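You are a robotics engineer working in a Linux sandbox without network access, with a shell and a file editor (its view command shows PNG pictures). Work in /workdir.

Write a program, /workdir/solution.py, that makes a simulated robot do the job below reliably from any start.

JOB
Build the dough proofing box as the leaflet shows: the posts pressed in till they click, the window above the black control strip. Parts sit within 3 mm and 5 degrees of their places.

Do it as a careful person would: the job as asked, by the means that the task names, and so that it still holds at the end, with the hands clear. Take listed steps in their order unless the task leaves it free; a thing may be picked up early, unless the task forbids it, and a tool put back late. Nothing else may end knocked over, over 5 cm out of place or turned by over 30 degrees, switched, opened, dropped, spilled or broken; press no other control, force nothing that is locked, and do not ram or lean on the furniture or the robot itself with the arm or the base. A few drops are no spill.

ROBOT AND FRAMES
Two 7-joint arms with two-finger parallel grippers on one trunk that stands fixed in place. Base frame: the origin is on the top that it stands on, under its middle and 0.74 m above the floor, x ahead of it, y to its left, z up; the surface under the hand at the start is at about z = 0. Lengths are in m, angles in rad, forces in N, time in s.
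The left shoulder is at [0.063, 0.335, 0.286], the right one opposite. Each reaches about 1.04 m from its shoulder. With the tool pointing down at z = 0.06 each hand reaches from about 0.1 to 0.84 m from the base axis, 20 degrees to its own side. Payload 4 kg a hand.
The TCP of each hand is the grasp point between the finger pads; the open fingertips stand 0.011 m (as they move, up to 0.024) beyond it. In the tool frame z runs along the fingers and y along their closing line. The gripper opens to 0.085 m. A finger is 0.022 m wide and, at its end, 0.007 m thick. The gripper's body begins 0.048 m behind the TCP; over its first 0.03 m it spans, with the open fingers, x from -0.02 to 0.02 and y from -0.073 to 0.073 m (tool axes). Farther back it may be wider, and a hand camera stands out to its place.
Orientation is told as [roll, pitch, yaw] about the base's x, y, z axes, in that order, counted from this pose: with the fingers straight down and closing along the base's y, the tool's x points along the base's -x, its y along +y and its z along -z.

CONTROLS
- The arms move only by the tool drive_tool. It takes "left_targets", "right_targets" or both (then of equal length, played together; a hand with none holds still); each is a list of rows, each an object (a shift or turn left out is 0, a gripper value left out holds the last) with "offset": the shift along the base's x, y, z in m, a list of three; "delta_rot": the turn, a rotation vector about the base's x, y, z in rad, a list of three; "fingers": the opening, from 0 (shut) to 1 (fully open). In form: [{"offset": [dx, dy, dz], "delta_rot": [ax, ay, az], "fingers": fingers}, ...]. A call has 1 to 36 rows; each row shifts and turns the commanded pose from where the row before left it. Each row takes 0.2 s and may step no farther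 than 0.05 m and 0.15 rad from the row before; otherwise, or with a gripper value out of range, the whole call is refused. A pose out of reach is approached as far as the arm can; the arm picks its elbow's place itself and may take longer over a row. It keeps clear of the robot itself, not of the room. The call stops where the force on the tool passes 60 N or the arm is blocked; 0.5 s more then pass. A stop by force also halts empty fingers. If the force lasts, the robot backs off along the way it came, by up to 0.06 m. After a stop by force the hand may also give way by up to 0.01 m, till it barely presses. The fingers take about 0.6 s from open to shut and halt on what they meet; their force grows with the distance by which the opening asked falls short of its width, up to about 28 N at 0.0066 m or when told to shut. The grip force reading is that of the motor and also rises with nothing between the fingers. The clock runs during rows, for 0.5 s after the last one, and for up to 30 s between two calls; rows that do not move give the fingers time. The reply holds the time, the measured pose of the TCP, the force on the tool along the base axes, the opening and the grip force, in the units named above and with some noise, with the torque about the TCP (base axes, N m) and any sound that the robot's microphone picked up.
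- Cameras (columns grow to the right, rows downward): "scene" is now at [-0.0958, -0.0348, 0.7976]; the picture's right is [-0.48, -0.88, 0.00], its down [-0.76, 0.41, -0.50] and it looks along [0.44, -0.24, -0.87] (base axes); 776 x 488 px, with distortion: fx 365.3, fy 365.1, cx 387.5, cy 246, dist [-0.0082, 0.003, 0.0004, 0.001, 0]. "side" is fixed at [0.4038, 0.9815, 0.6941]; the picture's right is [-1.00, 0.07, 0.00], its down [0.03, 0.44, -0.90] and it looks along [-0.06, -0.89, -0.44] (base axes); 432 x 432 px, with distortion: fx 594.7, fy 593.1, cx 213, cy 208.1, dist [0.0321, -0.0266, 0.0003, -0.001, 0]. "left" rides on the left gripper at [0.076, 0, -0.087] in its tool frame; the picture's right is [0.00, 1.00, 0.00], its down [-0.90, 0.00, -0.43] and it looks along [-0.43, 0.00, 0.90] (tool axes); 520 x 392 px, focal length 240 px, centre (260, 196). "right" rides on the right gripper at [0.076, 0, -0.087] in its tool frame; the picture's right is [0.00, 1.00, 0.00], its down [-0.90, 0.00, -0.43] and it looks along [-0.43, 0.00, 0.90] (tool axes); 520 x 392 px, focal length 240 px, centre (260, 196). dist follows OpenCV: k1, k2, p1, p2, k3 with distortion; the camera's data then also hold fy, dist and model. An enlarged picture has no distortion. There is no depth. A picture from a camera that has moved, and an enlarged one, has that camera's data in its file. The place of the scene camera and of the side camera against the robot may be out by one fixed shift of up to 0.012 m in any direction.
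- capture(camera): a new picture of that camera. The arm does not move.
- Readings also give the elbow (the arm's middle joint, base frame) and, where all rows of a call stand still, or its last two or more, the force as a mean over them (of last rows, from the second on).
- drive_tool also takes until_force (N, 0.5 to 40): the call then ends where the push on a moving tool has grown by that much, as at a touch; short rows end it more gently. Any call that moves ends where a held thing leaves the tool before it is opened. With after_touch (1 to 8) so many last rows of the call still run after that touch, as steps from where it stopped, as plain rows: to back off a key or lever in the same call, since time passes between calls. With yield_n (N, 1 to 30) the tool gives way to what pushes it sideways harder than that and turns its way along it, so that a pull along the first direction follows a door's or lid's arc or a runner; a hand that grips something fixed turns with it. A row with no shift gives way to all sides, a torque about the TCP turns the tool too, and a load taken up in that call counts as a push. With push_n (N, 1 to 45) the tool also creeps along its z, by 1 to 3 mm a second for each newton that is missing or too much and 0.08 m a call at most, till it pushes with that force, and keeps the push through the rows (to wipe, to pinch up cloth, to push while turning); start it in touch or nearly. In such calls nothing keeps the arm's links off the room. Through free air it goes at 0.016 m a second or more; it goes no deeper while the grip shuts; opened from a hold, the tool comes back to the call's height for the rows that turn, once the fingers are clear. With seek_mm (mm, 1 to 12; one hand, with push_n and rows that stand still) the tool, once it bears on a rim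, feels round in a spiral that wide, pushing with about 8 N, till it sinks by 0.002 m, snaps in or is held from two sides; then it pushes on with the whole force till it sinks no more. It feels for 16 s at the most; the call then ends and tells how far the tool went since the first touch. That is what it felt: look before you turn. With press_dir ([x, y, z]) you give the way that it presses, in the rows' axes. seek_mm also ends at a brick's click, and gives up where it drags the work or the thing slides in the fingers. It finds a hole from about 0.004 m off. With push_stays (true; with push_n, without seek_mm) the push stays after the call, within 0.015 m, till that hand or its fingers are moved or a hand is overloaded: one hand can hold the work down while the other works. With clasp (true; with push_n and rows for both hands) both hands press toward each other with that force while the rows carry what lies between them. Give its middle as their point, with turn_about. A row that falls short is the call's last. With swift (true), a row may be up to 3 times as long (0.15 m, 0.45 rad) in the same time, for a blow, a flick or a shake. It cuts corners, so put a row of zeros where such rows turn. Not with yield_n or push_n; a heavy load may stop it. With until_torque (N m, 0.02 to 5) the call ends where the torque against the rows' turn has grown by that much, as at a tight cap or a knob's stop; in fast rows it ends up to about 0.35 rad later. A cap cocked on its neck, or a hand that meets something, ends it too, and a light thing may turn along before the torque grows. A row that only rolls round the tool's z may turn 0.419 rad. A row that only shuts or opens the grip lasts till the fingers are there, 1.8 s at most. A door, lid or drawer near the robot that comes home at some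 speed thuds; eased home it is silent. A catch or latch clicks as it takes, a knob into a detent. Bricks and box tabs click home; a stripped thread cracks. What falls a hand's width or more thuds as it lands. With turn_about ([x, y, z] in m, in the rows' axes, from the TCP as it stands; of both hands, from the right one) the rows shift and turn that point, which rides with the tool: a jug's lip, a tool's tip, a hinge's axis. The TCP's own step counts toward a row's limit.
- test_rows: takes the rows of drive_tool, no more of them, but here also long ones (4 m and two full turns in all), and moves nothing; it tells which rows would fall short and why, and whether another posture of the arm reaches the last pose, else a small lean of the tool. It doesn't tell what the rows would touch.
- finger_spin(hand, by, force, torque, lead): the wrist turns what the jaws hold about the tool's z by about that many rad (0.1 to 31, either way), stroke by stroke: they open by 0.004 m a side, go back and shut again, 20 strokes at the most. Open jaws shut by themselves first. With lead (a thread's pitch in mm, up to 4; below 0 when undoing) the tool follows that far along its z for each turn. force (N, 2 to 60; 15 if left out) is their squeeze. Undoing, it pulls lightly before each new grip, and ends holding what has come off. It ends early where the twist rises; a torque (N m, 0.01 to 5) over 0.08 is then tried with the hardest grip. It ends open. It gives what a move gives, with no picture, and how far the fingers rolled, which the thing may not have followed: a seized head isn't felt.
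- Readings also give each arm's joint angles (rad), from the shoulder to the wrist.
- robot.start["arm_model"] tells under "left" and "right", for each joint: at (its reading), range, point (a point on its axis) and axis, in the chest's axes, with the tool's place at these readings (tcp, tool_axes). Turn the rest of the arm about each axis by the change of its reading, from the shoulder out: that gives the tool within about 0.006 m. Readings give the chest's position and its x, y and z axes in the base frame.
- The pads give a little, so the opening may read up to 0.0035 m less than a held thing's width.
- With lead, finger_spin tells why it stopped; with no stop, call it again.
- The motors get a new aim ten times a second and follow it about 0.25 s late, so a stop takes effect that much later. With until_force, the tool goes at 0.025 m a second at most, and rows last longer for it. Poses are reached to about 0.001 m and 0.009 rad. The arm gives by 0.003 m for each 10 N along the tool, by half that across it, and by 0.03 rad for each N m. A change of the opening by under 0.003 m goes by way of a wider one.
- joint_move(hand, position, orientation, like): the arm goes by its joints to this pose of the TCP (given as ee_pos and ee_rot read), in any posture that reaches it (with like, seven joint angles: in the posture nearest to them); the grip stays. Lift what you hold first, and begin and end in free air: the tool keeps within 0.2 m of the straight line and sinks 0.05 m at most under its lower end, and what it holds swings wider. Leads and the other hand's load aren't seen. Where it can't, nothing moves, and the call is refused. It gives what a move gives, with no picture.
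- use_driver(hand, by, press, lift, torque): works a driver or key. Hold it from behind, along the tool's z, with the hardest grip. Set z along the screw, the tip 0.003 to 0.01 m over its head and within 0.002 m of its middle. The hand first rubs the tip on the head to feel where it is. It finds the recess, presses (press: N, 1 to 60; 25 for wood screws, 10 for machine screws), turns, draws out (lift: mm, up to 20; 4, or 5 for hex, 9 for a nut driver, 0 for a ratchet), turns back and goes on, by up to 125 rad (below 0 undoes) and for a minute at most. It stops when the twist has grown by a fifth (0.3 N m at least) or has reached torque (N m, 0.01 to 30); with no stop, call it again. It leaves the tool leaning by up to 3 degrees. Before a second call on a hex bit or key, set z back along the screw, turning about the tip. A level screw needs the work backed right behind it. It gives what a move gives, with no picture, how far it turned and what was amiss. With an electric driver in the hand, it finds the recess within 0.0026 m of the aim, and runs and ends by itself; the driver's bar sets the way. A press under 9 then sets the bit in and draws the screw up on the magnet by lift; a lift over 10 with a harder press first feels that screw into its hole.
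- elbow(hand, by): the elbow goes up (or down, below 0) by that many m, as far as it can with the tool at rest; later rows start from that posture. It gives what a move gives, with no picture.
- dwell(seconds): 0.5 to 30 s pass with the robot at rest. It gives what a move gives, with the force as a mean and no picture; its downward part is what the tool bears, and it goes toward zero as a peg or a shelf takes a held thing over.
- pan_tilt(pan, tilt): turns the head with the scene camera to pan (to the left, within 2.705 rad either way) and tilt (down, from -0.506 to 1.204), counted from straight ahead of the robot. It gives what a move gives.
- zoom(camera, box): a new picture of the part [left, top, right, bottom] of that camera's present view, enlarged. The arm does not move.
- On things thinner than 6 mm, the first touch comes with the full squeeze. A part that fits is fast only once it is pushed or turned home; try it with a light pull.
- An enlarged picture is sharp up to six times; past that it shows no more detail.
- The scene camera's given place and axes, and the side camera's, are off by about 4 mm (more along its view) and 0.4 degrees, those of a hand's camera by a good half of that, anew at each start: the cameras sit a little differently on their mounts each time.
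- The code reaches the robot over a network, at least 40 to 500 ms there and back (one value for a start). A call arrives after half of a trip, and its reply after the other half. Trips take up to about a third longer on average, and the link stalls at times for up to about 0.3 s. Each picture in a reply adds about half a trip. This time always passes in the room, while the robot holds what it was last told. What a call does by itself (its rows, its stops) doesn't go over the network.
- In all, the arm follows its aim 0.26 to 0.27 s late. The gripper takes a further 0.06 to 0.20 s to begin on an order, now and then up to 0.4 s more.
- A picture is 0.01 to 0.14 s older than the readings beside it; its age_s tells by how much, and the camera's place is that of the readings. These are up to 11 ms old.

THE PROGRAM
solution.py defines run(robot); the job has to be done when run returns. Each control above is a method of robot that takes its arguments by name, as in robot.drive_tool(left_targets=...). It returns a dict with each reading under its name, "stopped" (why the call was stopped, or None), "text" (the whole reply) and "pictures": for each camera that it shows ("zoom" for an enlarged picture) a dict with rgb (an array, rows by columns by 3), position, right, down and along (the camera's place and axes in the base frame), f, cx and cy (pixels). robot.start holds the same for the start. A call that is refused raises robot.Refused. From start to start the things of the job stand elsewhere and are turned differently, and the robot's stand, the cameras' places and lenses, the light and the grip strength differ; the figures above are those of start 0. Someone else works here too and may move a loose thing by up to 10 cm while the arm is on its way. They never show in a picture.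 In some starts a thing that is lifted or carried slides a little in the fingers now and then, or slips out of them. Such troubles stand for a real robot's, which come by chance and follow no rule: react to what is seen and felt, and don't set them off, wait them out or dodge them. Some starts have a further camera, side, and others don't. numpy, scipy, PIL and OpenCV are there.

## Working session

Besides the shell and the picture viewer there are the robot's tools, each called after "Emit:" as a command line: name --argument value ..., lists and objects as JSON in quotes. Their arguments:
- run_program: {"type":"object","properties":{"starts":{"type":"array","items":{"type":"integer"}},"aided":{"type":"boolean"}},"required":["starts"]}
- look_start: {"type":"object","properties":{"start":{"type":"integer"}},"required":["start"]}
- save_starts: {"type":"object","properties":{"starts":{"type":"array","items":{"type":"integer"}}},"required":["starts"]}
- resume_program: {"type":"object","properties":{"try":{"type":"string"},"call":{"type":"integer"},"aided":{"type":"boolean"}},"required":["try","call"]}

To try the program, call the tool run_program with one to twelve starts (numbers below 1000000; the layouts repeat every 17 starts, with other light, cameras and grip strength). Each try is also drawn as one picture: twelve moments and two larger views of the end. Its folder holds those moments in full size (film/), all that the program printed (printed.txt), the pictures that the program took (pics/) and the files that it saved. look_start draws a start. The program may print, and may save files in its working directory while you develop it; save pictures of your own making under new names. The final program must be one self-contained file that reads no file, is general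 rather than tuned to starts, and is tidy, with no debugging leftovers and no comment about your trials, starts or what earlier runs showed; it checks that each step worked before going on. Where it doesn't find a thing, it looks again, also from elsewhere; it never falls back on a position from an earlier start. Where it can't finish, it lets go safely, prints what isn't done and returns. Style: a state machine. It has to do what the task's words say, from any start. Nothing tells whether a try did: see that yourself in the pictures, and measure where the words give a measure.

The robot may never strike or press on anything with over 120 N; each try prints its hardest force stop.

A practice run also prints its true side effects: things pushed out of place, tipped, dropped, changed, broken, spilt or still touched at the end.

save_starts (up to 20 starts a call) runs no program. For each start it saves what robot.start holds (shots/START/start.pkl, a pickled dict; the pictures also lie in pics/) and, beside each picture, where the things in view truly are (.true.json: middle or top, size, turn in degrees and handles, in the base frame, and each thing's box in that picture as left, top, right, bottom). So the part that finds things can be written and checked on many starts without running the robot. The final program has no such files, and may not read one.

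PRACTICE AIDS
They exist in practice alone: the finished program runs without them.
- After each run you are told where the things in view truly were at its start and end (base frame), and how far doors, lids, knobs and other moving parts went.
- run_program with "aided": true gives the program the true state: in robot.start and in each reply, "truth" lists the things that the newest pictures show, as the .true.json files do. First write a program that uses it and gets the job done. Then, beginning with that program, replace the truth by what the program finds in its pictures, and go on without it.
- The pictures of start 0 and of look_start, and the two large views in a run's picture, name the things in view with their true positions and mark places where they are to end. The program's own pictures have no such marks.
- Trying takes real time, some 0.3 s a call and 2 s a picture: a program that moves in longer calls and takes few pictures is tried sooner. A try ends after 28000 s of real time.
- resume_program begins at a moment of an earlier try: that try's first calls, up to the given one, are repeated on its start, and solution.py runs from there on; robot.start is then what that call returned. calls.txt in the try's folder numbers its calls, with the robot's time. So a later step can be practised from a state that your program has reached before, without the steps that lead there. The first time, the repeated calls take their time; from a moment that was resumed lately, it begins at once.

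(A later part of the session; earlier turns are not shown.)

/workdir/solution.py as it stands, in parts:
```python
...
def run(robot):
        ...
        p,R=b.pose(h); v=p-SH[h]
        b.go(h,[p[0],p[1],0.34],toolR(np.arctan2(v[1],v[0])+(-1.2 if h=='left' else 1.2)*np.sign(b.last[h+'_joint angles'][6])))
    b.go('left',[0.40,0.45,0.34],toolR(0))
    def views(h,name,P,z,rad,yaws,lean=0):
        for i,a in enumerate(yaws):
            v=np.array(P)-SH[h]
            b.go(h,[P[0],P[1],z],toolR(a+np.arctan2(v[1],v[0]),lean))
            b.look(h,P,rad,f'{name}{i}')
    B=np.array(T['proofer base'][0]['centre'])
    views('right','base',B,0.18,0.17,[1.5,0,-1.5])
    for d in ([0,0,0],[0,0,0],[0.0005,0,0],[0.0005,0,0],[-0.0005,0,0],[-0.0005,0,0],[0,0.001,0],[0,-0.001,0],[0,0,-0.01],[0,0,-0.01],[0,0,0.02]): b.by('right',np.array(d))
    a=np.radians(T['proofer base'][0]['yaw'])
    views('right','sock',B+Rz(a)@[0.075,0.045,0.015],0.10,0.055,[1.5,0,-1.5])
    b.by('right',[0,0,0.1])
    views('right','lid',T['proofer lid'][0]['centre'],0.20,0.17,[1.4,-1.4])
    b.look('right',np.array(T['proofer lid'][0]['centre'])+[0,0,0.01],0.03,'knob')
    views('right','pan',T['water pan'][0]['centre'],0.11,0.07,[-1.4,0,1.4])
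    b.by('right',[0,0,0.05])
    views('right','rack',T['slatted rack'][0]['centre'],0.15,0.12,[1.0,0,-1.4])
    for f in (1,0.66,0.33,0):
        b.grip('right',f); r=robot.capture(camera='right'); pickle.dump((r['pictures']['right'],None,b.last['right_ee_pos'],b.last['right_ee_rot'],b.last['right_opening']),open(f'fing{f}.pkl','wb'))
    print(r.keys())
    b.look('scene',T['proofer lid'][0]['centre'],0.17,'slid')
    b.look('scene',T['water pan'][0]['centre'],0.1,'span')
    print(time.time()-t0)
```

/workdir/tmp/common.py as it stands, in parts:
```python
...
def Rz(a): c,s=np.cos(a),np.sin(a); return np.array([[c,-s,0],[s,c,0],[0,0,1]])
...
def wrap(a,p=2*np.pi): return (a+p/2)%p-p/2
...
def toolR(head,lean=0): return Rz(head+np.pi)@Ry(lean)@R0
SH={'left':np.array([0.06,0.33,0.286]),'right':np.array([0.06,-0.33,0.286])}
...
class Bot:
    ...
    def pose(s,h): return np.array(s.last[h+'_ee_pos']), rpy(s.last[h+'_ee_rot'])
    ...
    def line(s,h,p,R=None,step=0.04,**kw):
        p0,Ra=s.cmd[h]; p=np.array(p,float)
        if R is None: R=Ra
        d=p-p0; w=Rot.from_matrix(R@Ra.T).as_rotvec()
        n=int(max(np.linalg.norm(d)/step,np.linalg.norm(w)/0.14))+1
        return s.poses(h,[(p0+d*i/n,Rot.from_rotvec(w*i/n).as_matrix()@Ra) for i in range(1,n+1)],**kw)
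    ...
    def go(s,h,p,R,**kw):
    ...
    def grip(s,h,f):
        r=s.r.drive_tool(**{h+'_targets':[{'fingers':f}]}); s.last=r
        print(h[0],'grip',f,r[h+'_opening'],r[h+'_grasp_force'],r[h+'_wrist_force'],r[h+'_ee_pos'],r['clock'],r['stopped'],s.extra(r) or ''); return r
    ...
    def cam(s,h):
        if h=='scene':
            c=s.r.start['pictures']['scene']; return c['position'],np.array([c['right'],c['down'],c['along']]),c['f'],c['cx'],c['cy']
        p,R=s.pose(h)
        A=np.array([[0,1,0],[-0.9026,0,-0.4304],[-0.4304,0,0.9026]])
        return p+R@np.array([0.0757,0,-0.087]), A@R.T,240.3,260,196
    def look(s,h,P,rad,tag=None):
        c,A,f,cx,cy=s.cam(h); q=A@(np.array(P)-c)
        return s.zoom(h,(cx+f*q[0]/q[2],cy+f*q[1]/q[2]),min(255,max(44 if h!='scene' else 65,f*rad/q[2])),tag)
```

View /workdir/tmp/a.png

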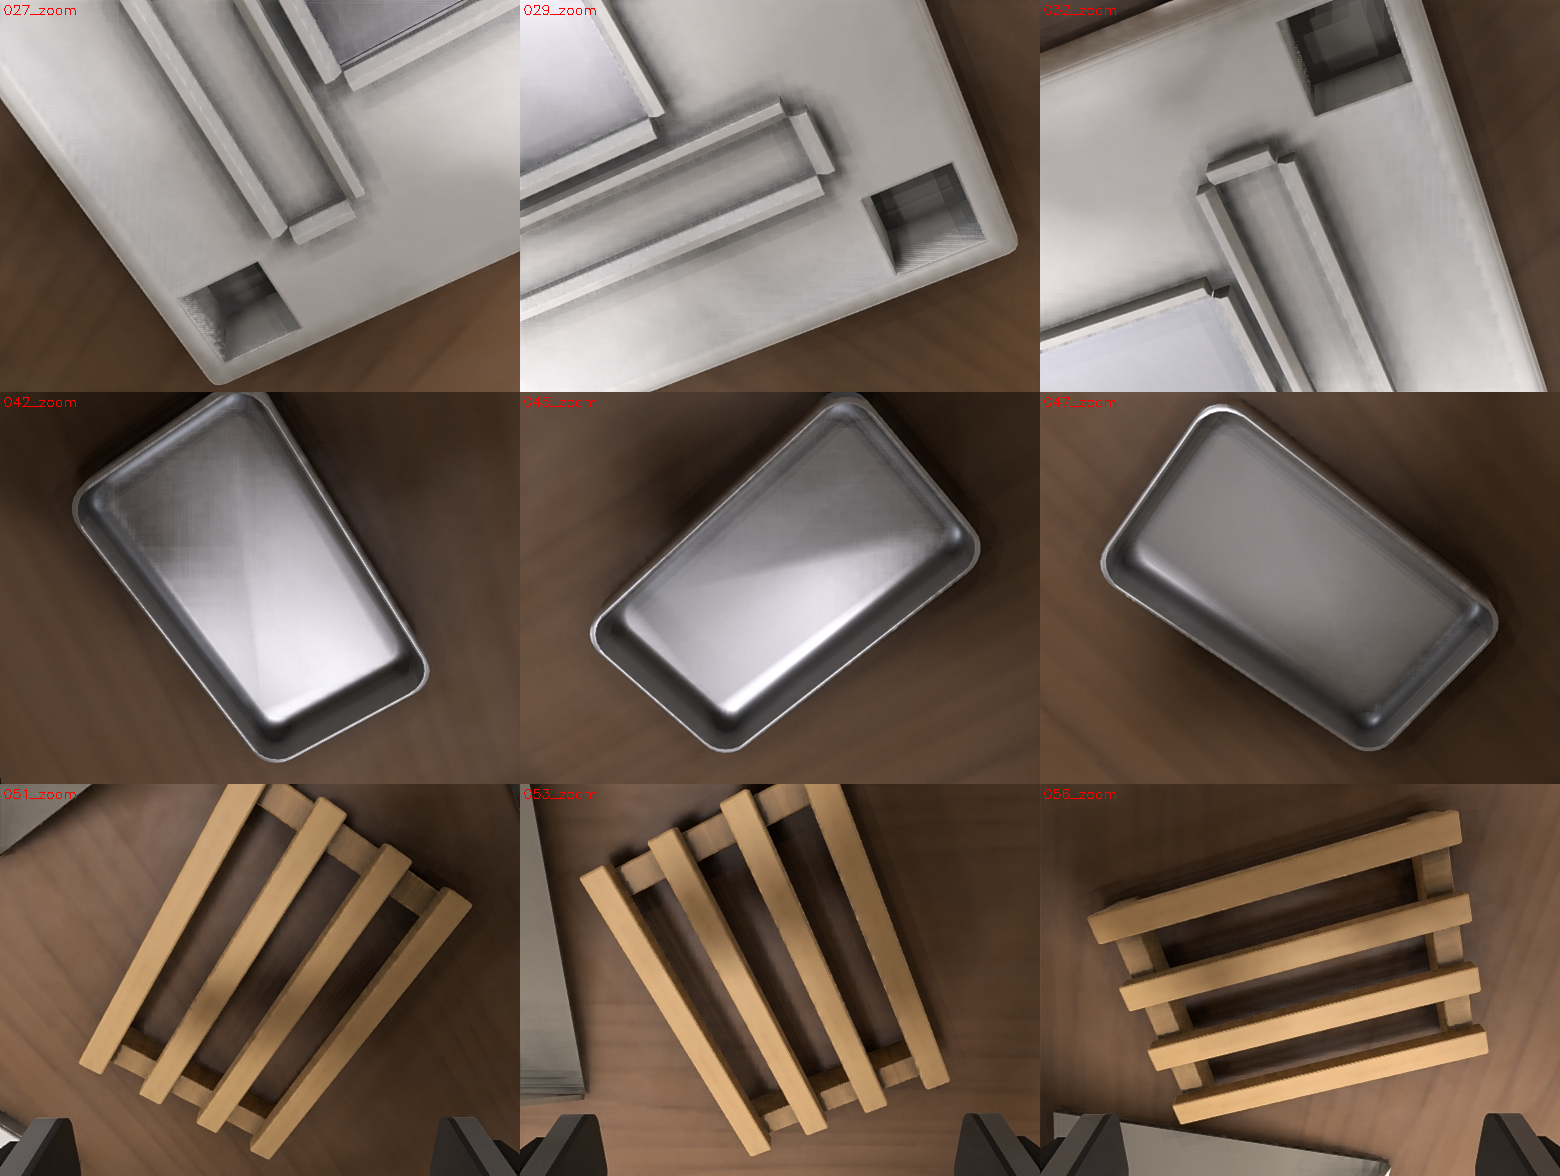

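View /workdir/tmp/b.png

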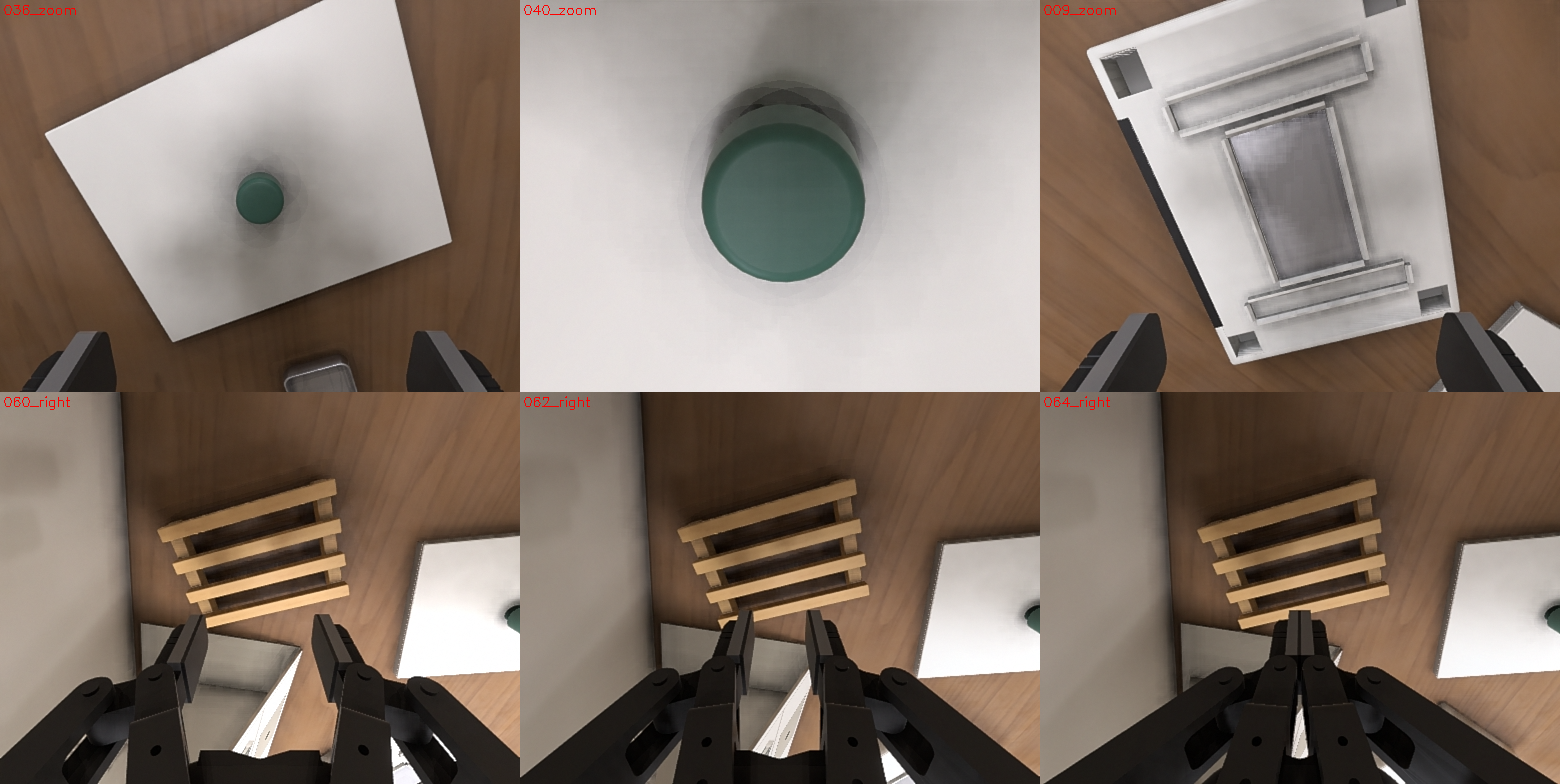

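```bash
cd /workdir; cat > tmp/rect.py <<'E'
import pickle,numpy as np,cv2,sys
exec(open('/workdir/tmp/common.py').read())
def rect(pk,name,z,ext,res,idx=0,off=(0,0)):
    c,T,_,_=pickle.load(open(pk,'rb'))[:4]
    t=[x for x in T if x['name']==name][idx]
    xs=np.arange(-ext[0],ext[0],res)+off[0]; ys=np.arange(ext[1],-ext[1],-res)+off[1]
    X,Y=np.meshgrid(xs,ys); P=np.stack([X,Y,0*X],-1)@Rz(np.radians(t['yaw'])).T+[t['centre'][0],t['centre'][1],z]
    q=(P-c['position'])@np.array([c['right'],c['down'],c['along']]).T
    u=c['cx']+c['f']*q[...,0]/q[...,2]-.5; v=c['cy']+c['f']*q[...,1]/q[...,2]-.5
    im=cv2.remap(c['rgb'][:,:,::-1].copy(),u.astype('f4'),v.astype('f4'),cv2.INTER_CUBIC)
    for x in np.arange(-0.12,0.121,0.01):
        i=int(round((x-off[0]+ext[0])/res)); j=int(round((ext[1]+off[1]-x)/res))
        for y in np.arange(-0.12,0.121,0.01):
            jj=int(round((ext[1]+off[1]-y)/res)); cv2.circle(im,(i,jj),1,(0,0,255),-1)
        cv2.putText(im,str(int(round(x*1000))),(i-8,10),0,0.3,(0,255,255),1); cv2.putText(im,str(int(round(x*1000))),(0,j+3),0,0.3,(0,255,255),1)
    return im
if __name__=='__main__':
    D='runs/005_start5/'
    a=rect(D+'base0.pkl','proofer base',0.035,(0.125,0.1),0.000333)
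    b=rect(D+'rack2.pkl','slatted rack',0.03,(0.125,0.1),0.000333)
    c=rect(D+'pan2.pkl','water pan',0.016,(0.0625,0.05),0.0001665)
    d=rect(D+'sock1.pkl','proofer base',0.035,(0.0625,0.05),0.0001665,off=(0.06,0.045))
    cv2.imwrite('tmp/a.png',np.vstack([np.hstack([a,b]),np.hstack([c[:a.shape[0],:a.shape[1]],d[:a.shape[0],:a.shape[1]]])]))
E
python3 tmp/rect.py
```

```text
(no output)
```

View /workdir/tmp/a.png

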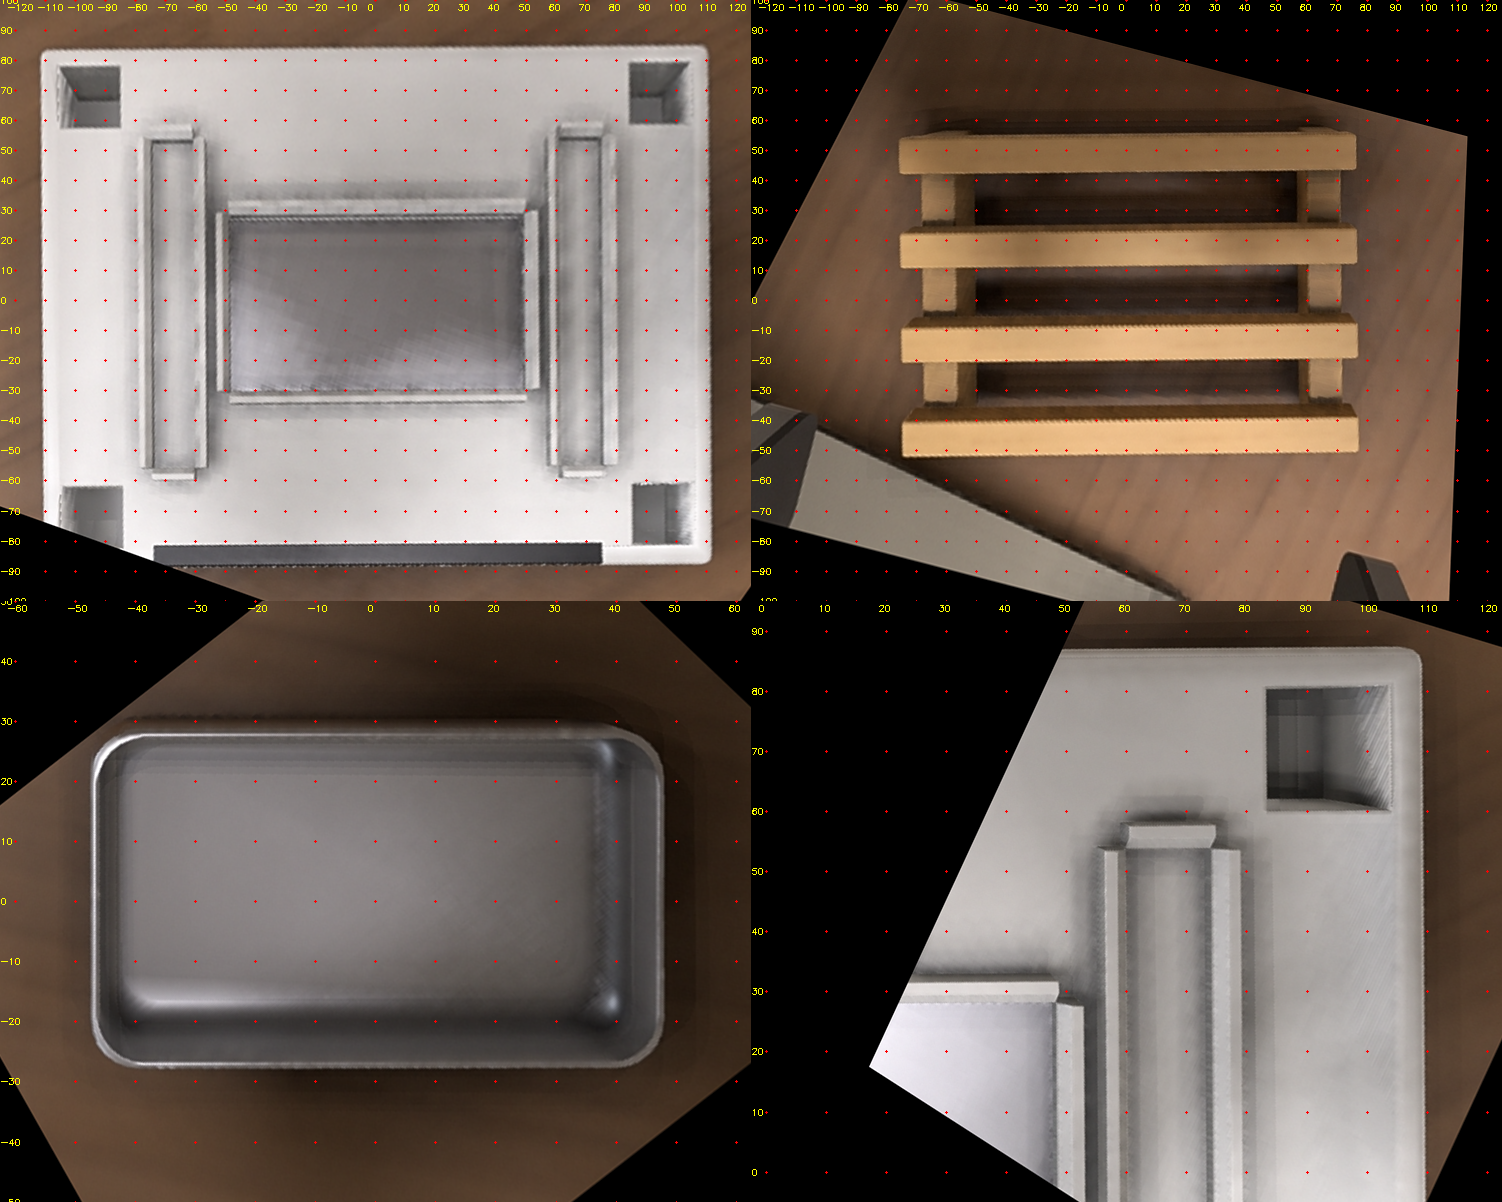

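```bash
cd /workdir; cat > tmp/vis.py <<'E'
import numpy as np, cv2
from scipy.optimize import least_squares
from scipy.spatial.transform import Rotation as Rot
def rotv(v): return Rot.from_rotvec(v).as_matrix()
class Picture:
    def __init__(s,d,mount=np.zeros(6)):
        s.rgb=np.asarray(d['rgb'],np.float32); s.f,s.cx,s.cy=d['f'],d['cx'],d['cy']
        s.p0=np.array(d['position'],float); s.A0=Rot.from_matrix(np.array([d['right'],d['down'],d['along']])).as_matrix(); s.set(mount)
    def set(s,m): s.p=s.p0+s.A0.T@m[:3]; s.A=rotv(m[3:])@s.A0
    def project(s,P):
        q=(P-s.p)@s.A.T; return q[...,:2]/q[...,2:]*s.f+[s.cx,s.cy]
    def sample(s,uv): return cv2.remap(s.rgb,(uv[...,0]-.5).astype('f4'),(uv[...,1]-.5).astype('f4'),cv2.INTER_LINEAR,borderMode=cv2.BORDER_REPLICATE)
def measure(pic,edges,R,t,reach):
    out=[]
    H,W=pic.rgb.shape[:2]
    for k,(a,b,o,rad,w) in enumerate(edges):
        A,B=R@a+t,R@b+t; L=np.linalg.norm(pic.project(A)-pic.project(B)); n=int(np.clip(L/14,1,12))
        u=(np.arange(n*7)+.5)/(n*7); P=A+(B-A)*u[:,None]; uv=pic.project(P)
        d=pic.project(B)-pic.project(A); nr=np.array([d[1],-d[0]])/np.linalg.norm(d)
        m=(A+B)/2
        if (pic.project(m+R@o*1e-3)-pic.project(m))@nr<0: nr=-nr
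        sc=pic.f/((P-pic.p)@pic.A[2]); 
        N3=np.cross(B-A,A-pic.p); N3/=np.linalg.norm(N3)
        if (pic.project(m+N3*1e-3)-pic.project(m))@nr<0: N3=-N3
        uv=pic.project(P+rad*N3)
        K=max(3,int(reach*sc.mean())+2); ks=np.arange(-K,K+.1,.5)
        g=pic.sample(uv[:,None]+ks[None,:,None]*nr).reshape(n,7,-1,3).mean(1)
        g=g@w; gr=g[:,:-4]-g[:,4:]; kk=ks[2:-2]
        for i in range(n):
            c=uv[i*7+3]
            if not(K<c[0]<W-K and K<c[1]<H-K): continue
            j=np.argmax(gr[i])
            if j==0 or j==len(kk)-1 or gr[i,j]<8: continue
            lo,hi=max(0,j-4),min(len(kk),j+5); ww=np.clip(gr[i,lo:hi]-.5*gr[i,j],0,None); off=(ww@kk[lo:hi])/ww.sum()
            out.append((k,u[i*7+3],c+off*nr,nr,gr[i,j],R.T@N3))
    return out
E
cat > tmp/ba.py <<'E'
import pickle,sys
exec(open('/workdir/tmp/common.py').read()); exec(open('/workdir/tmp/vis.py').read())
BLUE=np.array([0,0,1.]);LUM=np.ones(3)/3
def edges(D,cam):
    sx,sy,hw,z,bx,by,stx,sty,sty2,zs=D; E=[]; r=0.003
    for i in(-1,1):
        for j in(-1,1):
            c=np.array([i*sx,j*sy,z])
            for o in([1,0,0],[-1,0,0],[0,1,0],[0,-1,0]):
                o=np.array(o,float); t=np.array([-o[1],o[0],0])
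                E.append((c+o*hw-t*0.008,c+o*hw+t*0.008,o,0,-LUM))
    for o,h,l in(([1,0,0],bx,by),([-1,0,0],bx,by),([0,1,0],by,bx)):
        o=np.array(o,float); t=np.array([-o[1],o[0],0]); c=o*(h-r)+[0,0,z-r]
        E.append((c-t*(l-.006),c+t*(l-.006),o,r,BLUE*(cam@o<h)))
    E.append((np.array([-.07,-sty,zs]),np.array([.07,-sty,zs]),np.array([0,1.,0]),0,-LUM))
    for i in(-1,1): E.append((np.array([i*stx,-.082,zs]),np.array([i*stx,-.085,zs]),np.array([i,0,0.]),0,-LUM))
    return E
def run(files,free):
    data=[pickle.load(open(f,'rb')) for f in files]; pics=[Picture(d[0]) for d in data]
    t=[x for x in data[0][1] if x['name']=='proofer base'][0]
    D0=np.array([.095,.07,.0104,.034,.112,.087,.075,.081,.087,.0343]); x=np.r_[np.zeros(6),t['centre'][:2],np.radians(t['yaw']),np.zeros(len(free))]
    def un(x):
        D=D0.copy(); D[free]+=x[9:]; return x[:6],Rz(x[8]),np.r_[x[6:8],0],D
    for reach in(.004,.002,.001,.0008):
        m,R,tt,D=un(x); M=[]
        for p in pics: p.set(m); M.append(measure(p,edges(D,R.T@(p.p-tt)),R,tt,reach))
        def res(x):
            m,R,tt,D=un(x); r=[]; E=edges(D,np.zeros(3))
            for p,ms in zip(pics,M):
                p.set(m); P=np.array([E[k][0]+(E[k][1]-E[k][0])*u+E[k][3]*N for k,u,_,_,_,N in ms])@R.T+tt
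                r.append(((p.project(P)-[a[2] for a in ms])*[a[3] for a in ms]).sum(1))
            return np.concatenate(r)
        s=least_squares(lambda x:np.r_[res(x),x[:6]/.01],x,loss='cauchy',f_scale=.5,x_scale=1e-3); x=s.x
    r=res(x); m,R,tt,D=un(x); print('mount',m*1e3,'pose',tt,np.degrees(x[8]),t['centre'],t['yaw'],'\n D',D*1e3,'med',np.median(abs(r)),len(r))
    sd=np.sqrt(np.diag(np.linalg.inv(s.jac.T@s.jac)))*.3;print(' sd',sd*1e3)
    i=0
    for ms in M:
        ks=np.array([a[0] for a in ms]); rr=r[i:i+len(ms)]; i+=len(ms); print('  ',' '.join('%5.1f'%np.median(rr[ks==k]) if (ks==k).any() else '    .' for k in range(22)))
D='runs/005_start5/'
run([D+f'{n}{i}.pkl' for n in('base','sock') for i in range(3)],[0,1,2,3,4,5,6,7,9])
run([D+f'{n}{i}.pkl' for n in('base','sock') for i in range(3)],[2,3,4,5,6,7,9])
D='runs/004_start1/'
run([D+f'{n}{i}.pkl' for n in('base',) for i in range(3)],[2,4,5,6,7,9])
E
python3 tmp/ba.py
```

```text
mount [ 0.2988  0.5908  1.6284  1.1091  0.2752 -2.1109] pose [ 0.3576 -0.0162  0.    ] -117.70431221347357 [0.358, -0.016, 0.02] -118.0 
 D [ 94.7304  69.7714  10.2981  34.5249 111.8214  86.9037  74.237   79.1727  87.      34.706 ] med 0.19353935121328936 266
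 sd [0.0675 1.4477 2.968  0.3898 0.327  0.4954 0.0374 0.0304 0.4736 0.0511 0.0521 0.0178 3.3253 0.0622 0.0709 0.1261 0.0816 3.3479]
     0.4     .  -0.2     .   0.2   1.6  -0.2   0.2     .  -0.2   0.8  -0.1     .  -0.0  -0.0   0.1  -0.2  -0.2  -0.2  -0.1     .   0.0
     0.1   1.5   0.1  -0.3   0.1     .     .  -0.0     .  -0.0  -0.1   0.0   1.6  -0.1  -0.1  -0.0  -0.0   0.2   0.2   0.2  -0.2   0.1
    -0.1  -1.1  -0.2   0.3  -0.2  -1.3  -0.2  -0.0     .  -0.0  -0.2   0.3   1.3  -0.1  -0.3   0.0  -0.1   0.2   0.0  -0.1   0.3  -0.1
       .     .     .     .     .     .     .     .     .     .     .     .  -0.6   0.3   1.1   0.3  -0.2     .   0.1     .     .     .
       .     .     .     .     .     .     .     .     .     .     .     .  -2.0  -0.5  -0.1   0.3   0.7     .  -0.2     .     .     .
       .     .     .     .     .     .     .     .     .     .     .     .   0.1  -0.0   0.1  -0.5   0.0     .     .     .     .     .
mount [  0.5985 -13.8438  31.3069   1.152    1.0073  -1.0118] pose [ 0.3576 -0.0161  0.    ] -117.66004216769721 [0.358, -0.016, 0.02] -118.0 
 D [ 95.      70.      10.3224   0.7849 112.1696  87.2096  74.512   79.462   87.       0.8245] med 0.15540570311387608 267
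 sd [0.0632 3.8079 7.9303 0.3783 0.2955 0.4637 0.038  0.0206 0.3985 0.0153 8.7925 0.0297 0.0372 0.1035 0.0761 8.8326]
     0.5     .  -0.2     .   0.2   1.6   0.0   0.1   1.5  -0.1   0.8  -0.2     .   0.1   0.0   0.1  -0.2  -0.2  -0.1  -0.1     .  -0.0
     0.1   1.5  -0.1  -0.2  -0.0     .     .   0.2     .   0.1  -0.2   0.1   1.6  -0.0  -0.2   0.1  -0.1   0.2   0.2   0.2  -0.1  -0.1
     0.0  -1.2  -0.2   0.3  -0.2  -1.5  -0.3  -0.0     .   0.0  -0.3   0.4   1.2  -0.0  -0.4   0.0  -0.1   0.2  -0.0  -0.1   0.3  -0.0
       .     .     .     .     .     .     .     .     .     .     .     .  -0.5   0.1   0.7   0.5  -0.1     .  -0.1     .     .     .
       .     .     .     .     .     .     .     .     .     .     .     .  -2.4  -0.2   0.0   0.0   0.3     .   0.0     .     .     .
       .     .     .     .     .     .     .     .     .     .     .     .  -0.1  -0.1   1.5  -2.0   0.0     .     .     .     .     .
mount [ -7.7758   1.3722   0.7558  -0.5065 -58.5483 125.9858] pose [ 0.3128 -0.0466  0.    ] 134.60190815240603 [0.314, -0.047, 0.02] 127.0 
 D [ 95.      70.      10.2339  34.     112.3235  87.1404  74.449   79.6017  87.      34.3887] med 0.13297887329000488 184
 sd [ 1.5056  0.3043  0.1321  0.8426  8.9029 18.4608  0.0666  0.0516 20.4671  0.0303  0.0624  0.061   0.1443  0.1744  0.3664]
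     0.1     .   0.1   0.1   0.0     .  -0.0   0.1     .   0.2   0.1   0.1   1.3   0.2  -0.2  -0.2  -0.0  -0.1  -0.1   0.1   0.2  -0.0
    -0.1   0.9  -0.1  -0.1  -0.1     .     .  -0.3   1.3   0.5   0.1   0.1     .   0.1  -0.2   0.1  -0.3   0.4  -0.1  -0.0  -0.2   0.3
     0.9   0.2  -0.2  -0.2   0.7     .  -0.1  -0.3     .  -0.3  -0.0  -0.0     .  -0.6   0.0  -0.2   0.5  -0.7   0.1  -0.1  -1.2   1.1
```

```bash
cd /workdir; cat tmp/common.py tmp/vis.py > solution.py; cat >> solution.py <<'E'
BLUE=np.array([0,0,1.]);LUM=np.ones(3)/3
def edges(cam):
    sx,sy,hw,z,bx,by,stx,sty,zs=.095,.07,.0103,.034,.1121,.0871,.0745,.0795,.0342; E=[]; r=0.003
    for i in(-1,1):
        for j in(-1,1):
            c=np.array([i*sx,j*sy,z])
            for o in([1,0,0],[-1,0,0],[0,1,0],[0,-1,0]):
                o=np.array(o,float); t=np.array([-o[1],o[0],0])
                if (cam-c)@o>hw: E.append((c+o*hw-t*0.008,c+o*hw+t*0.008,o,0,-LUM))
    for o,h,l in(([1,0,0],bx,by),([-1,0,0],bx,by),([0,1,0],by,bx)):
        o=np.array(o,float); t=np.array([-o[1],o[0],0]); c=o*(h-r)+[0,0,z-r]
        if cam@o<h: E.append((c-t*(l-.006),c+t*(l-.006),o,r,BLUE))
    E.append((np.array([-.07,-sty,zs]),np.array([.07,-sty,zs]),np.array([0,1.,0]),0,-LUM))
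    return E
def calib(ds,t):
    pics=[Picture(d) for d in ds]; x=np.r_[np.zeros(6),t['centre'][:2],np.radians(t['yaw'])]
    def un(x): return x[:6],Rz(x[8]),np.r_[x[6:8],0]
    for reach in(.004,.002,.001):
        m,R,tt=un(x); M=[]
        for p in pics:
            p.set(m); E=edges(R.T@(p.p-tt)); ms=measure(p,E,R,tt,reach)
            M.append((np.array([E[k][0]+(E[k][1]-E[k][0])*u+E[k][3]*N for k,u,_,_,_,N in ms]),np.array([a[2] for a in ms]),np.array([a[3] for a in ms])))
        def res(x):
            m,R,tt=un(x); r=[]
            for p,(P,uv,n) in zip(pics,M): p.set(m); r.append(((p.project(P@R.T+tt)-uv)*n).sum(1))
            return np.concatenate(r)
        x=least_squares(lambda x:np.r_[res(x),x[:6]/.01],x,loss='soft_l1',f_scale=.3,x_scale=1e-3).x
    print('calib',x[:6]*1e3,x[6:8],np.degrees(x[8]),np.median(abs(res(x))))
    return x
def run(robot):
    b=Bot(robot); t0=time.time()
    T={}
    for x in robot.start['truth']: T.setdefault(x['name'],[]).append(x)
    def tr(name,near=None):
        L=[x for x in b.last.get('truth',[]) if x['name']==name]
        if near is not None: L=sorted(L,key=lambda x:np.linalg.norm(np.array(x['centre'][:2])-near[:2]))[:1]
        print('   truth',[(x['name'],x['centre'],x['yaw'],x['tilt'],x['foot_top_z']) for x in L])
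    def snap(h,P,rad,tag,name=None):
        r=b.look(h,P,rad,tag); b.last['truth']=r['truth']
        if name: tr(name,P)
        return r['pictures']['zoom']
    def exact(h,p,R):
        for i in range(3):
            p1,R1=b.pose(h); e=p-p1; w=Rot.from_matrix(R@R1.T).as_rotvec()
            if np.linalg.norm(e)<0.0005 and np.linalg.norm(w)<0.004: break
            b.line(h,b.cmd[h][0]+e,rotv(w)@b.cmd[h][1])
    for h in SH:
        p,R=b.pose(h); v=p-SH[h]
        b.go(h,[p[0],p[1],0.34],toolR(np.arctan2(v[1],v[0])+(-0.8 if h=='left' else 0.8)*np.sign(b.last[h+'_joint angles'][6])))
    park={'left':[0.35,0.5,0.34],'right':[0.35,-0.42,0.34]}
    B=np.array(T['proofer base'][0]['centre'])
    for h in('left','right'):
        o='left' if h=='right' else 'right'; b.go(o,park[o],toolR(0))
        ds=[];v=B-SH[h];az=np.arctan2(v[1],v[0])
        for i,a in enumerate((1.2,-1.2)):
            b.go(h,B+[0,0,0.2]+0.03*np.array([np.cos(az+a),np.sin(az+a),0]),toolR(az+a)); ds.append(snap(h,B,0.19,f'cal{h}{i}'))
        x=calib(ds,T['proofer base'][0])
    B=np.r_[x[6:8],0]; by=x[8]
    def head(h,P,yaw,per):
        v=P-SH[h]; az=np.arctan2(v[1],v[0]); return az+wrap(yaw-az,per)
    def job(h,name,i,gz,op,tgt,tyaw,z0,hover,travel,force,per=np.pi):
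        t=T[name][i]; P=np.array(t['centre']); P[2]=gz; tag=name.split()[-1]+name[:2]+str(i)
        R=toolR(head(h,P,np.radians(t['yaw']),np.pi))
        b.go(h,[P[0],P[1],max(travel,0.2)],R,fingers=op/0.085)
        b.line(h,P+[0,0,0.09]); snap(h,P-[0,0,0.01],max(t['size'][0]*0.7,0.04),tag+'_look',name)
        b.line(h,P+[0,0,0.035]); exact(h,P+[0,0,0.035],R)
        b.by(h,[0,0,-0.035],step=0.02,until_force=10)
        snap(h,P,0.3,tag+'_pre',name)
        b.grip(h,0); g0=b.pose(h)[0][2]
        b.by(h,[0,0,0.03],step=0.01); snap(h,b.pose(h)[0]-[0,0,0.03],0.3,tag+'_held',name)
        b.line(h,[P[0],P[1],travel]); snap('scene',b.pose(h)[0]-[0,0,0.05],0.12,tag+'_scene',name)
        Q=B+Rz(by)@[tgt[0],tgt[1],0]; R=toolR(head(h,Q,by+tyaw,per))
        b.go(h,[Q[0],Q[1],travel],R); Q[2]=g0+hover
        b.line(h,Q); exact(h,Q,R)
        snap(h,Q-[0,0,0.03],0.3,tag+'_hover',name)
        if 'post' in name: snap(h,Q*[1,1,0]+[0,0,0.04],0.04,tag+'_hoverz',name)
        b.by(h,[0,0,z0-hover-0.01],step=0.02,until_force=8)
        print('   sank to',b.pose(h)[0][2]-g0, b.last['text'].split('head pan')[-1][:300])
        if force:
            b.by(h,[0,0,-0.03],step=0.005,until_force=force); print('   sank to',b.pose(h)[0][2]-g0,b.last['text'].split('head pan')[-1][:300])
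        b.grip(h,op/0.085); b.line(h,[Q[0],Q[1],max(travel,0.2)]); snap(h,Q*[1,1,0]+[0,0,0.06],0.3,tag+'_done',name)
    job('right','water pan',0,0.026,0.075,(0,0),0,0.034,0.045,0.15,0)
    job('right','slatted rack',0,0.0403,0.056,(0,0),0,0.034,0.055,0.15,0)
    b.go('right',park['right'],toolR(0))
    for i,s in enumerate([(1,1),(-1,1),(1,-1),(-1,-1)]):
        job('left','corner post',i,0.133,0.045,(s[0]*.095,s[1]*.07),0,0.005,0.031,0.29,35,np.pi/2)
    job('left','long back panel',0,0.114,0.03,(0,.07),0,0.026,0.155,0.29,0)
    job('left','short side panel',0,0.114,0.03,(.095,0),np.pi/2,0.026,0.155,0.29,0)
    job('left','short side panel',1,0.114,0.03,(-.095,0),np.pi/2,0.026,0.155,0.29,0)
    job('left','clear window panel',0,0.114,0.03,(0,-.07),0,0.026,0.155,0.29,0)
    b.go('left',park['left'],toolR(0))
    job('right','proofer lid',0,0.042,0.06,(0,0),0,0.135,0.165,0.24,0)
    print(time.time()-t0)
E
```

```text
(no output)
```

Emit:
run_program --starts '[5]' --aided true

```text
start 5: the program ran to its end; ended at 334 s after 280 calls; force stops 3, the hardest at 64 N; side effects: none; picture: runs/006_start5/film.png
truly, at the start (base frame, m): proofer base middle [0.358, -0.016, 0.02], turned -118.0 degrees; water pan middle [0.37, -0.513, 0.008], turned -78.0 degrees; slatted rack middle [0.617, -0.327, 0.015], turned -155.0 degrees; proofer lid middle [0.335, -0.316, 0.019], turned 16.0 degrees; clear window panel middle [0.287, 0.286, 0.065], turned -90.0 degrees; short side panel middle [0.329, 0.285, 0.065], turned -90.0 degrees; short side panel middle [0.371, 0.285, 0.065], turned -90.0 degrees; long back panel middle [0.413, 0.285, 0.065], turned -90.0 degrees; corner post middle [0.491, 0.389, 0.076], turned -94.0 degrees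; corner post middle [0.487, 0.335, 0.076], turned -94.0 degrees; corner post middle [0.483, 0.28, 0.076], turned -94.0 degrees; corner post middle [0.479, 0.225, 0.076], turned -94.0 degrees; spindle middle [0.479, 0.545, 0.085], turned -90.0 degrees; leaflet middle [0.642, -0.012, 0.133], turned -90.0 degrees; post stand middle [0.485, 0.307, 0.013], turned -94.0 degrees; crank knob middle [0.469, 0.45, 0.021], turned 90.0 degrees
truly, at the end (base frame, m): proofer base middle [0.357, -0.014, 0.02], turned -118.0 degrees; water pan middle [0.461, -0.3, 0.008], turned 11.0 degrees; slatted rack middle [0.357, -0.013, 0.049], turned -118.0 degrees; proofer lid middle [0.156, -0.519, 0.019], turned 50.0 degrees; clear window panel middle [0.233, 0.073, 0.002], turned -115.0 degrees; short side panel middle [0.287, -0.238, 0.028], turned -43.0 degrees; short side panel middle [0.402, 0.069, 0.091], turned -28.0 degrees; long back panel middle [0.505, -0.102, 0.002], turned -133.0 degrees; corner post middle [0.492, 0.389, 0.076], turned -94.0 degrees; corner post middle [0.464, 0.037, 0.082], turned 152.0 degrees; corner post middle [0.484, 0.28, 0.076], turned -94.0 degrees; corner post middle [0.48, 0.225, 0.076], turned -94.0 degrees; spindle middle [0.479, 0.545, 0.085], turned -90.0 degrees; spindle cap middle [0.369, 0.47, 0.009], turned 90.0 degrees; thumb nut middle [0.369, 0.54, 0.009], turned 90.0 degrees; feed worm middle [0.279, 0.46, 0.016], turned -90.0 degrees
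5  0.33  0.29] t 318.6 stopped in row 2 (right hand): the force on the tool changed by as much as was asked; the commanded pose now lies on the row's line, as far along as the tool got [('stopped in row 2 (right hand)', "the force on the tool changed by as much as was asked; the commanded pose now lies on the row's line, as far along as the tool got")]
   truth [('proofer lid', [0.181, -0.5, 0.019], 57.0, 0, [0.0, 0.038])]
r grip 0 0.0 31.5 [2.2, 6.4, 13.5] [0.3411, -0.3133, 0.0739] 320.1 None [('left_mean force', [0.05, 0.07, -0.08]), ('right_mean force', [1.01, 5.58, 11.43])]
r [ 0.3381 -0.3152  0.098 ] e [-0.1  0.   0.6] [-1. -3. -0.] F [0.6, 0.5, 0.1] op 0.0 31.4 q [ 0.04  0.3   0.01  2.36 -0.04  0.46  0.28] t 321.5  
   truth [('proofer lid', [0.156, -0.519, 0.019], 50.0, 0, [0.0, 0.038])]
r [ 0.335 -0.316  0.24 ] e [-0.4 -1.2  2.1] [-2. -6.  2.] F [-0.5, 0.0, 0.8] op 0.0 31.9 q [ 0.04 -0.01  0.02  2.1  -0.01  1.03  0.26] t 323.1  
   truth [('proofer lid', [0.156, -0.519, 0.019], 50.0, 0, [0.0, 0.038])]
r [ 0.3574 -0.0164  0.24  ] e [-1.5  0.2 -0.6] [-6. -7.  2.] F [-0.7, 0.4, 0.1] op 0.0 31.7 q [ 0.58  0.38 -0.34  1.64  0.14  1.15  0.14] t 325.6  
r [ 0.3574 -0.0164  0.2389] e [-1.4 -0.  -0.2] [-1. -7. -0.] F [-0.3, -0.3, 0.0] op 0.0 31.5 q [ 0.57  0.38 -0.34  1.64  0.14  1.14  0.14] t 326.4  
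r [ 0.3589 -0.0164  0.2391] e [-0.8 -0.  -0.3] [-2. -4.  0.] F [1.3, -0.8, -0.1] op 0.0 31.8 q [ 0.57  0.38 -0.34  1.63  0.14  1.15  0.15] t 327.2  
r [ 0.3582 -0.0164  0.2392] e [-1.2  0.1  0.6] [-4. -4.  1.] F [0.4, 0.0, -0.4] op 0.0 31.4 q [ 0.57  0.38 -0.34  1.63  0.13  1.15  0.15] t 328.1  
r [ 0.3586 -0.0165  0.2383] e [-0.5  0.3  0.2] [-6. -0.  2.] F [0.1, -0.1, -0.4] op 0.0 31.7 q [ 0.57  0.38 -0.34  1.63  0.14  1.15  0.15] t 328.9  
   truth [('proofer lid', [0.156, -0.519, 0.019], 50.0, 0, [0.0, 0.038])]
r [ 0.3586 -0.0165  0.1983] e [-1.  -0.4  0.5] [ 2. -1.  1.] F [0.3, 0.1, 0.2] op 0.0 31.3 q [ 0.57  0.43 -0.33  1.72  0.15  1.02  0.14] t 331.2  
   sank to 0.12490000000000001 , tilt: [-0.049, 1.004]
stops so far: 3, the hardest at 64 N
r grip 0.7058823529411764 0.0603 0.0 [0.8, 0.3, 0.9] [0.3579, -0.017, 0.1989] 332.4 None [('left_mean force', [0.06, -0.09, -0.05]), ('right_mean force', [-0.16, 0.01, 0.14])]
r [ 0.3574 -0.0164  0.24  ] e [-0.7 -0.1  0.1] [ 4. -2.  1.] F [-0.8, 0.5, -0.6] op 0.0603 0.1 q [ 0.56  0.38 -0.34  1.64  0.13  1.14  0.16] t 333.4  
   truth [('proofer lid', [0.156, -0.519, 0.019], 50.0, 0, [0.0, 0.038])]
620.6115052700043
```

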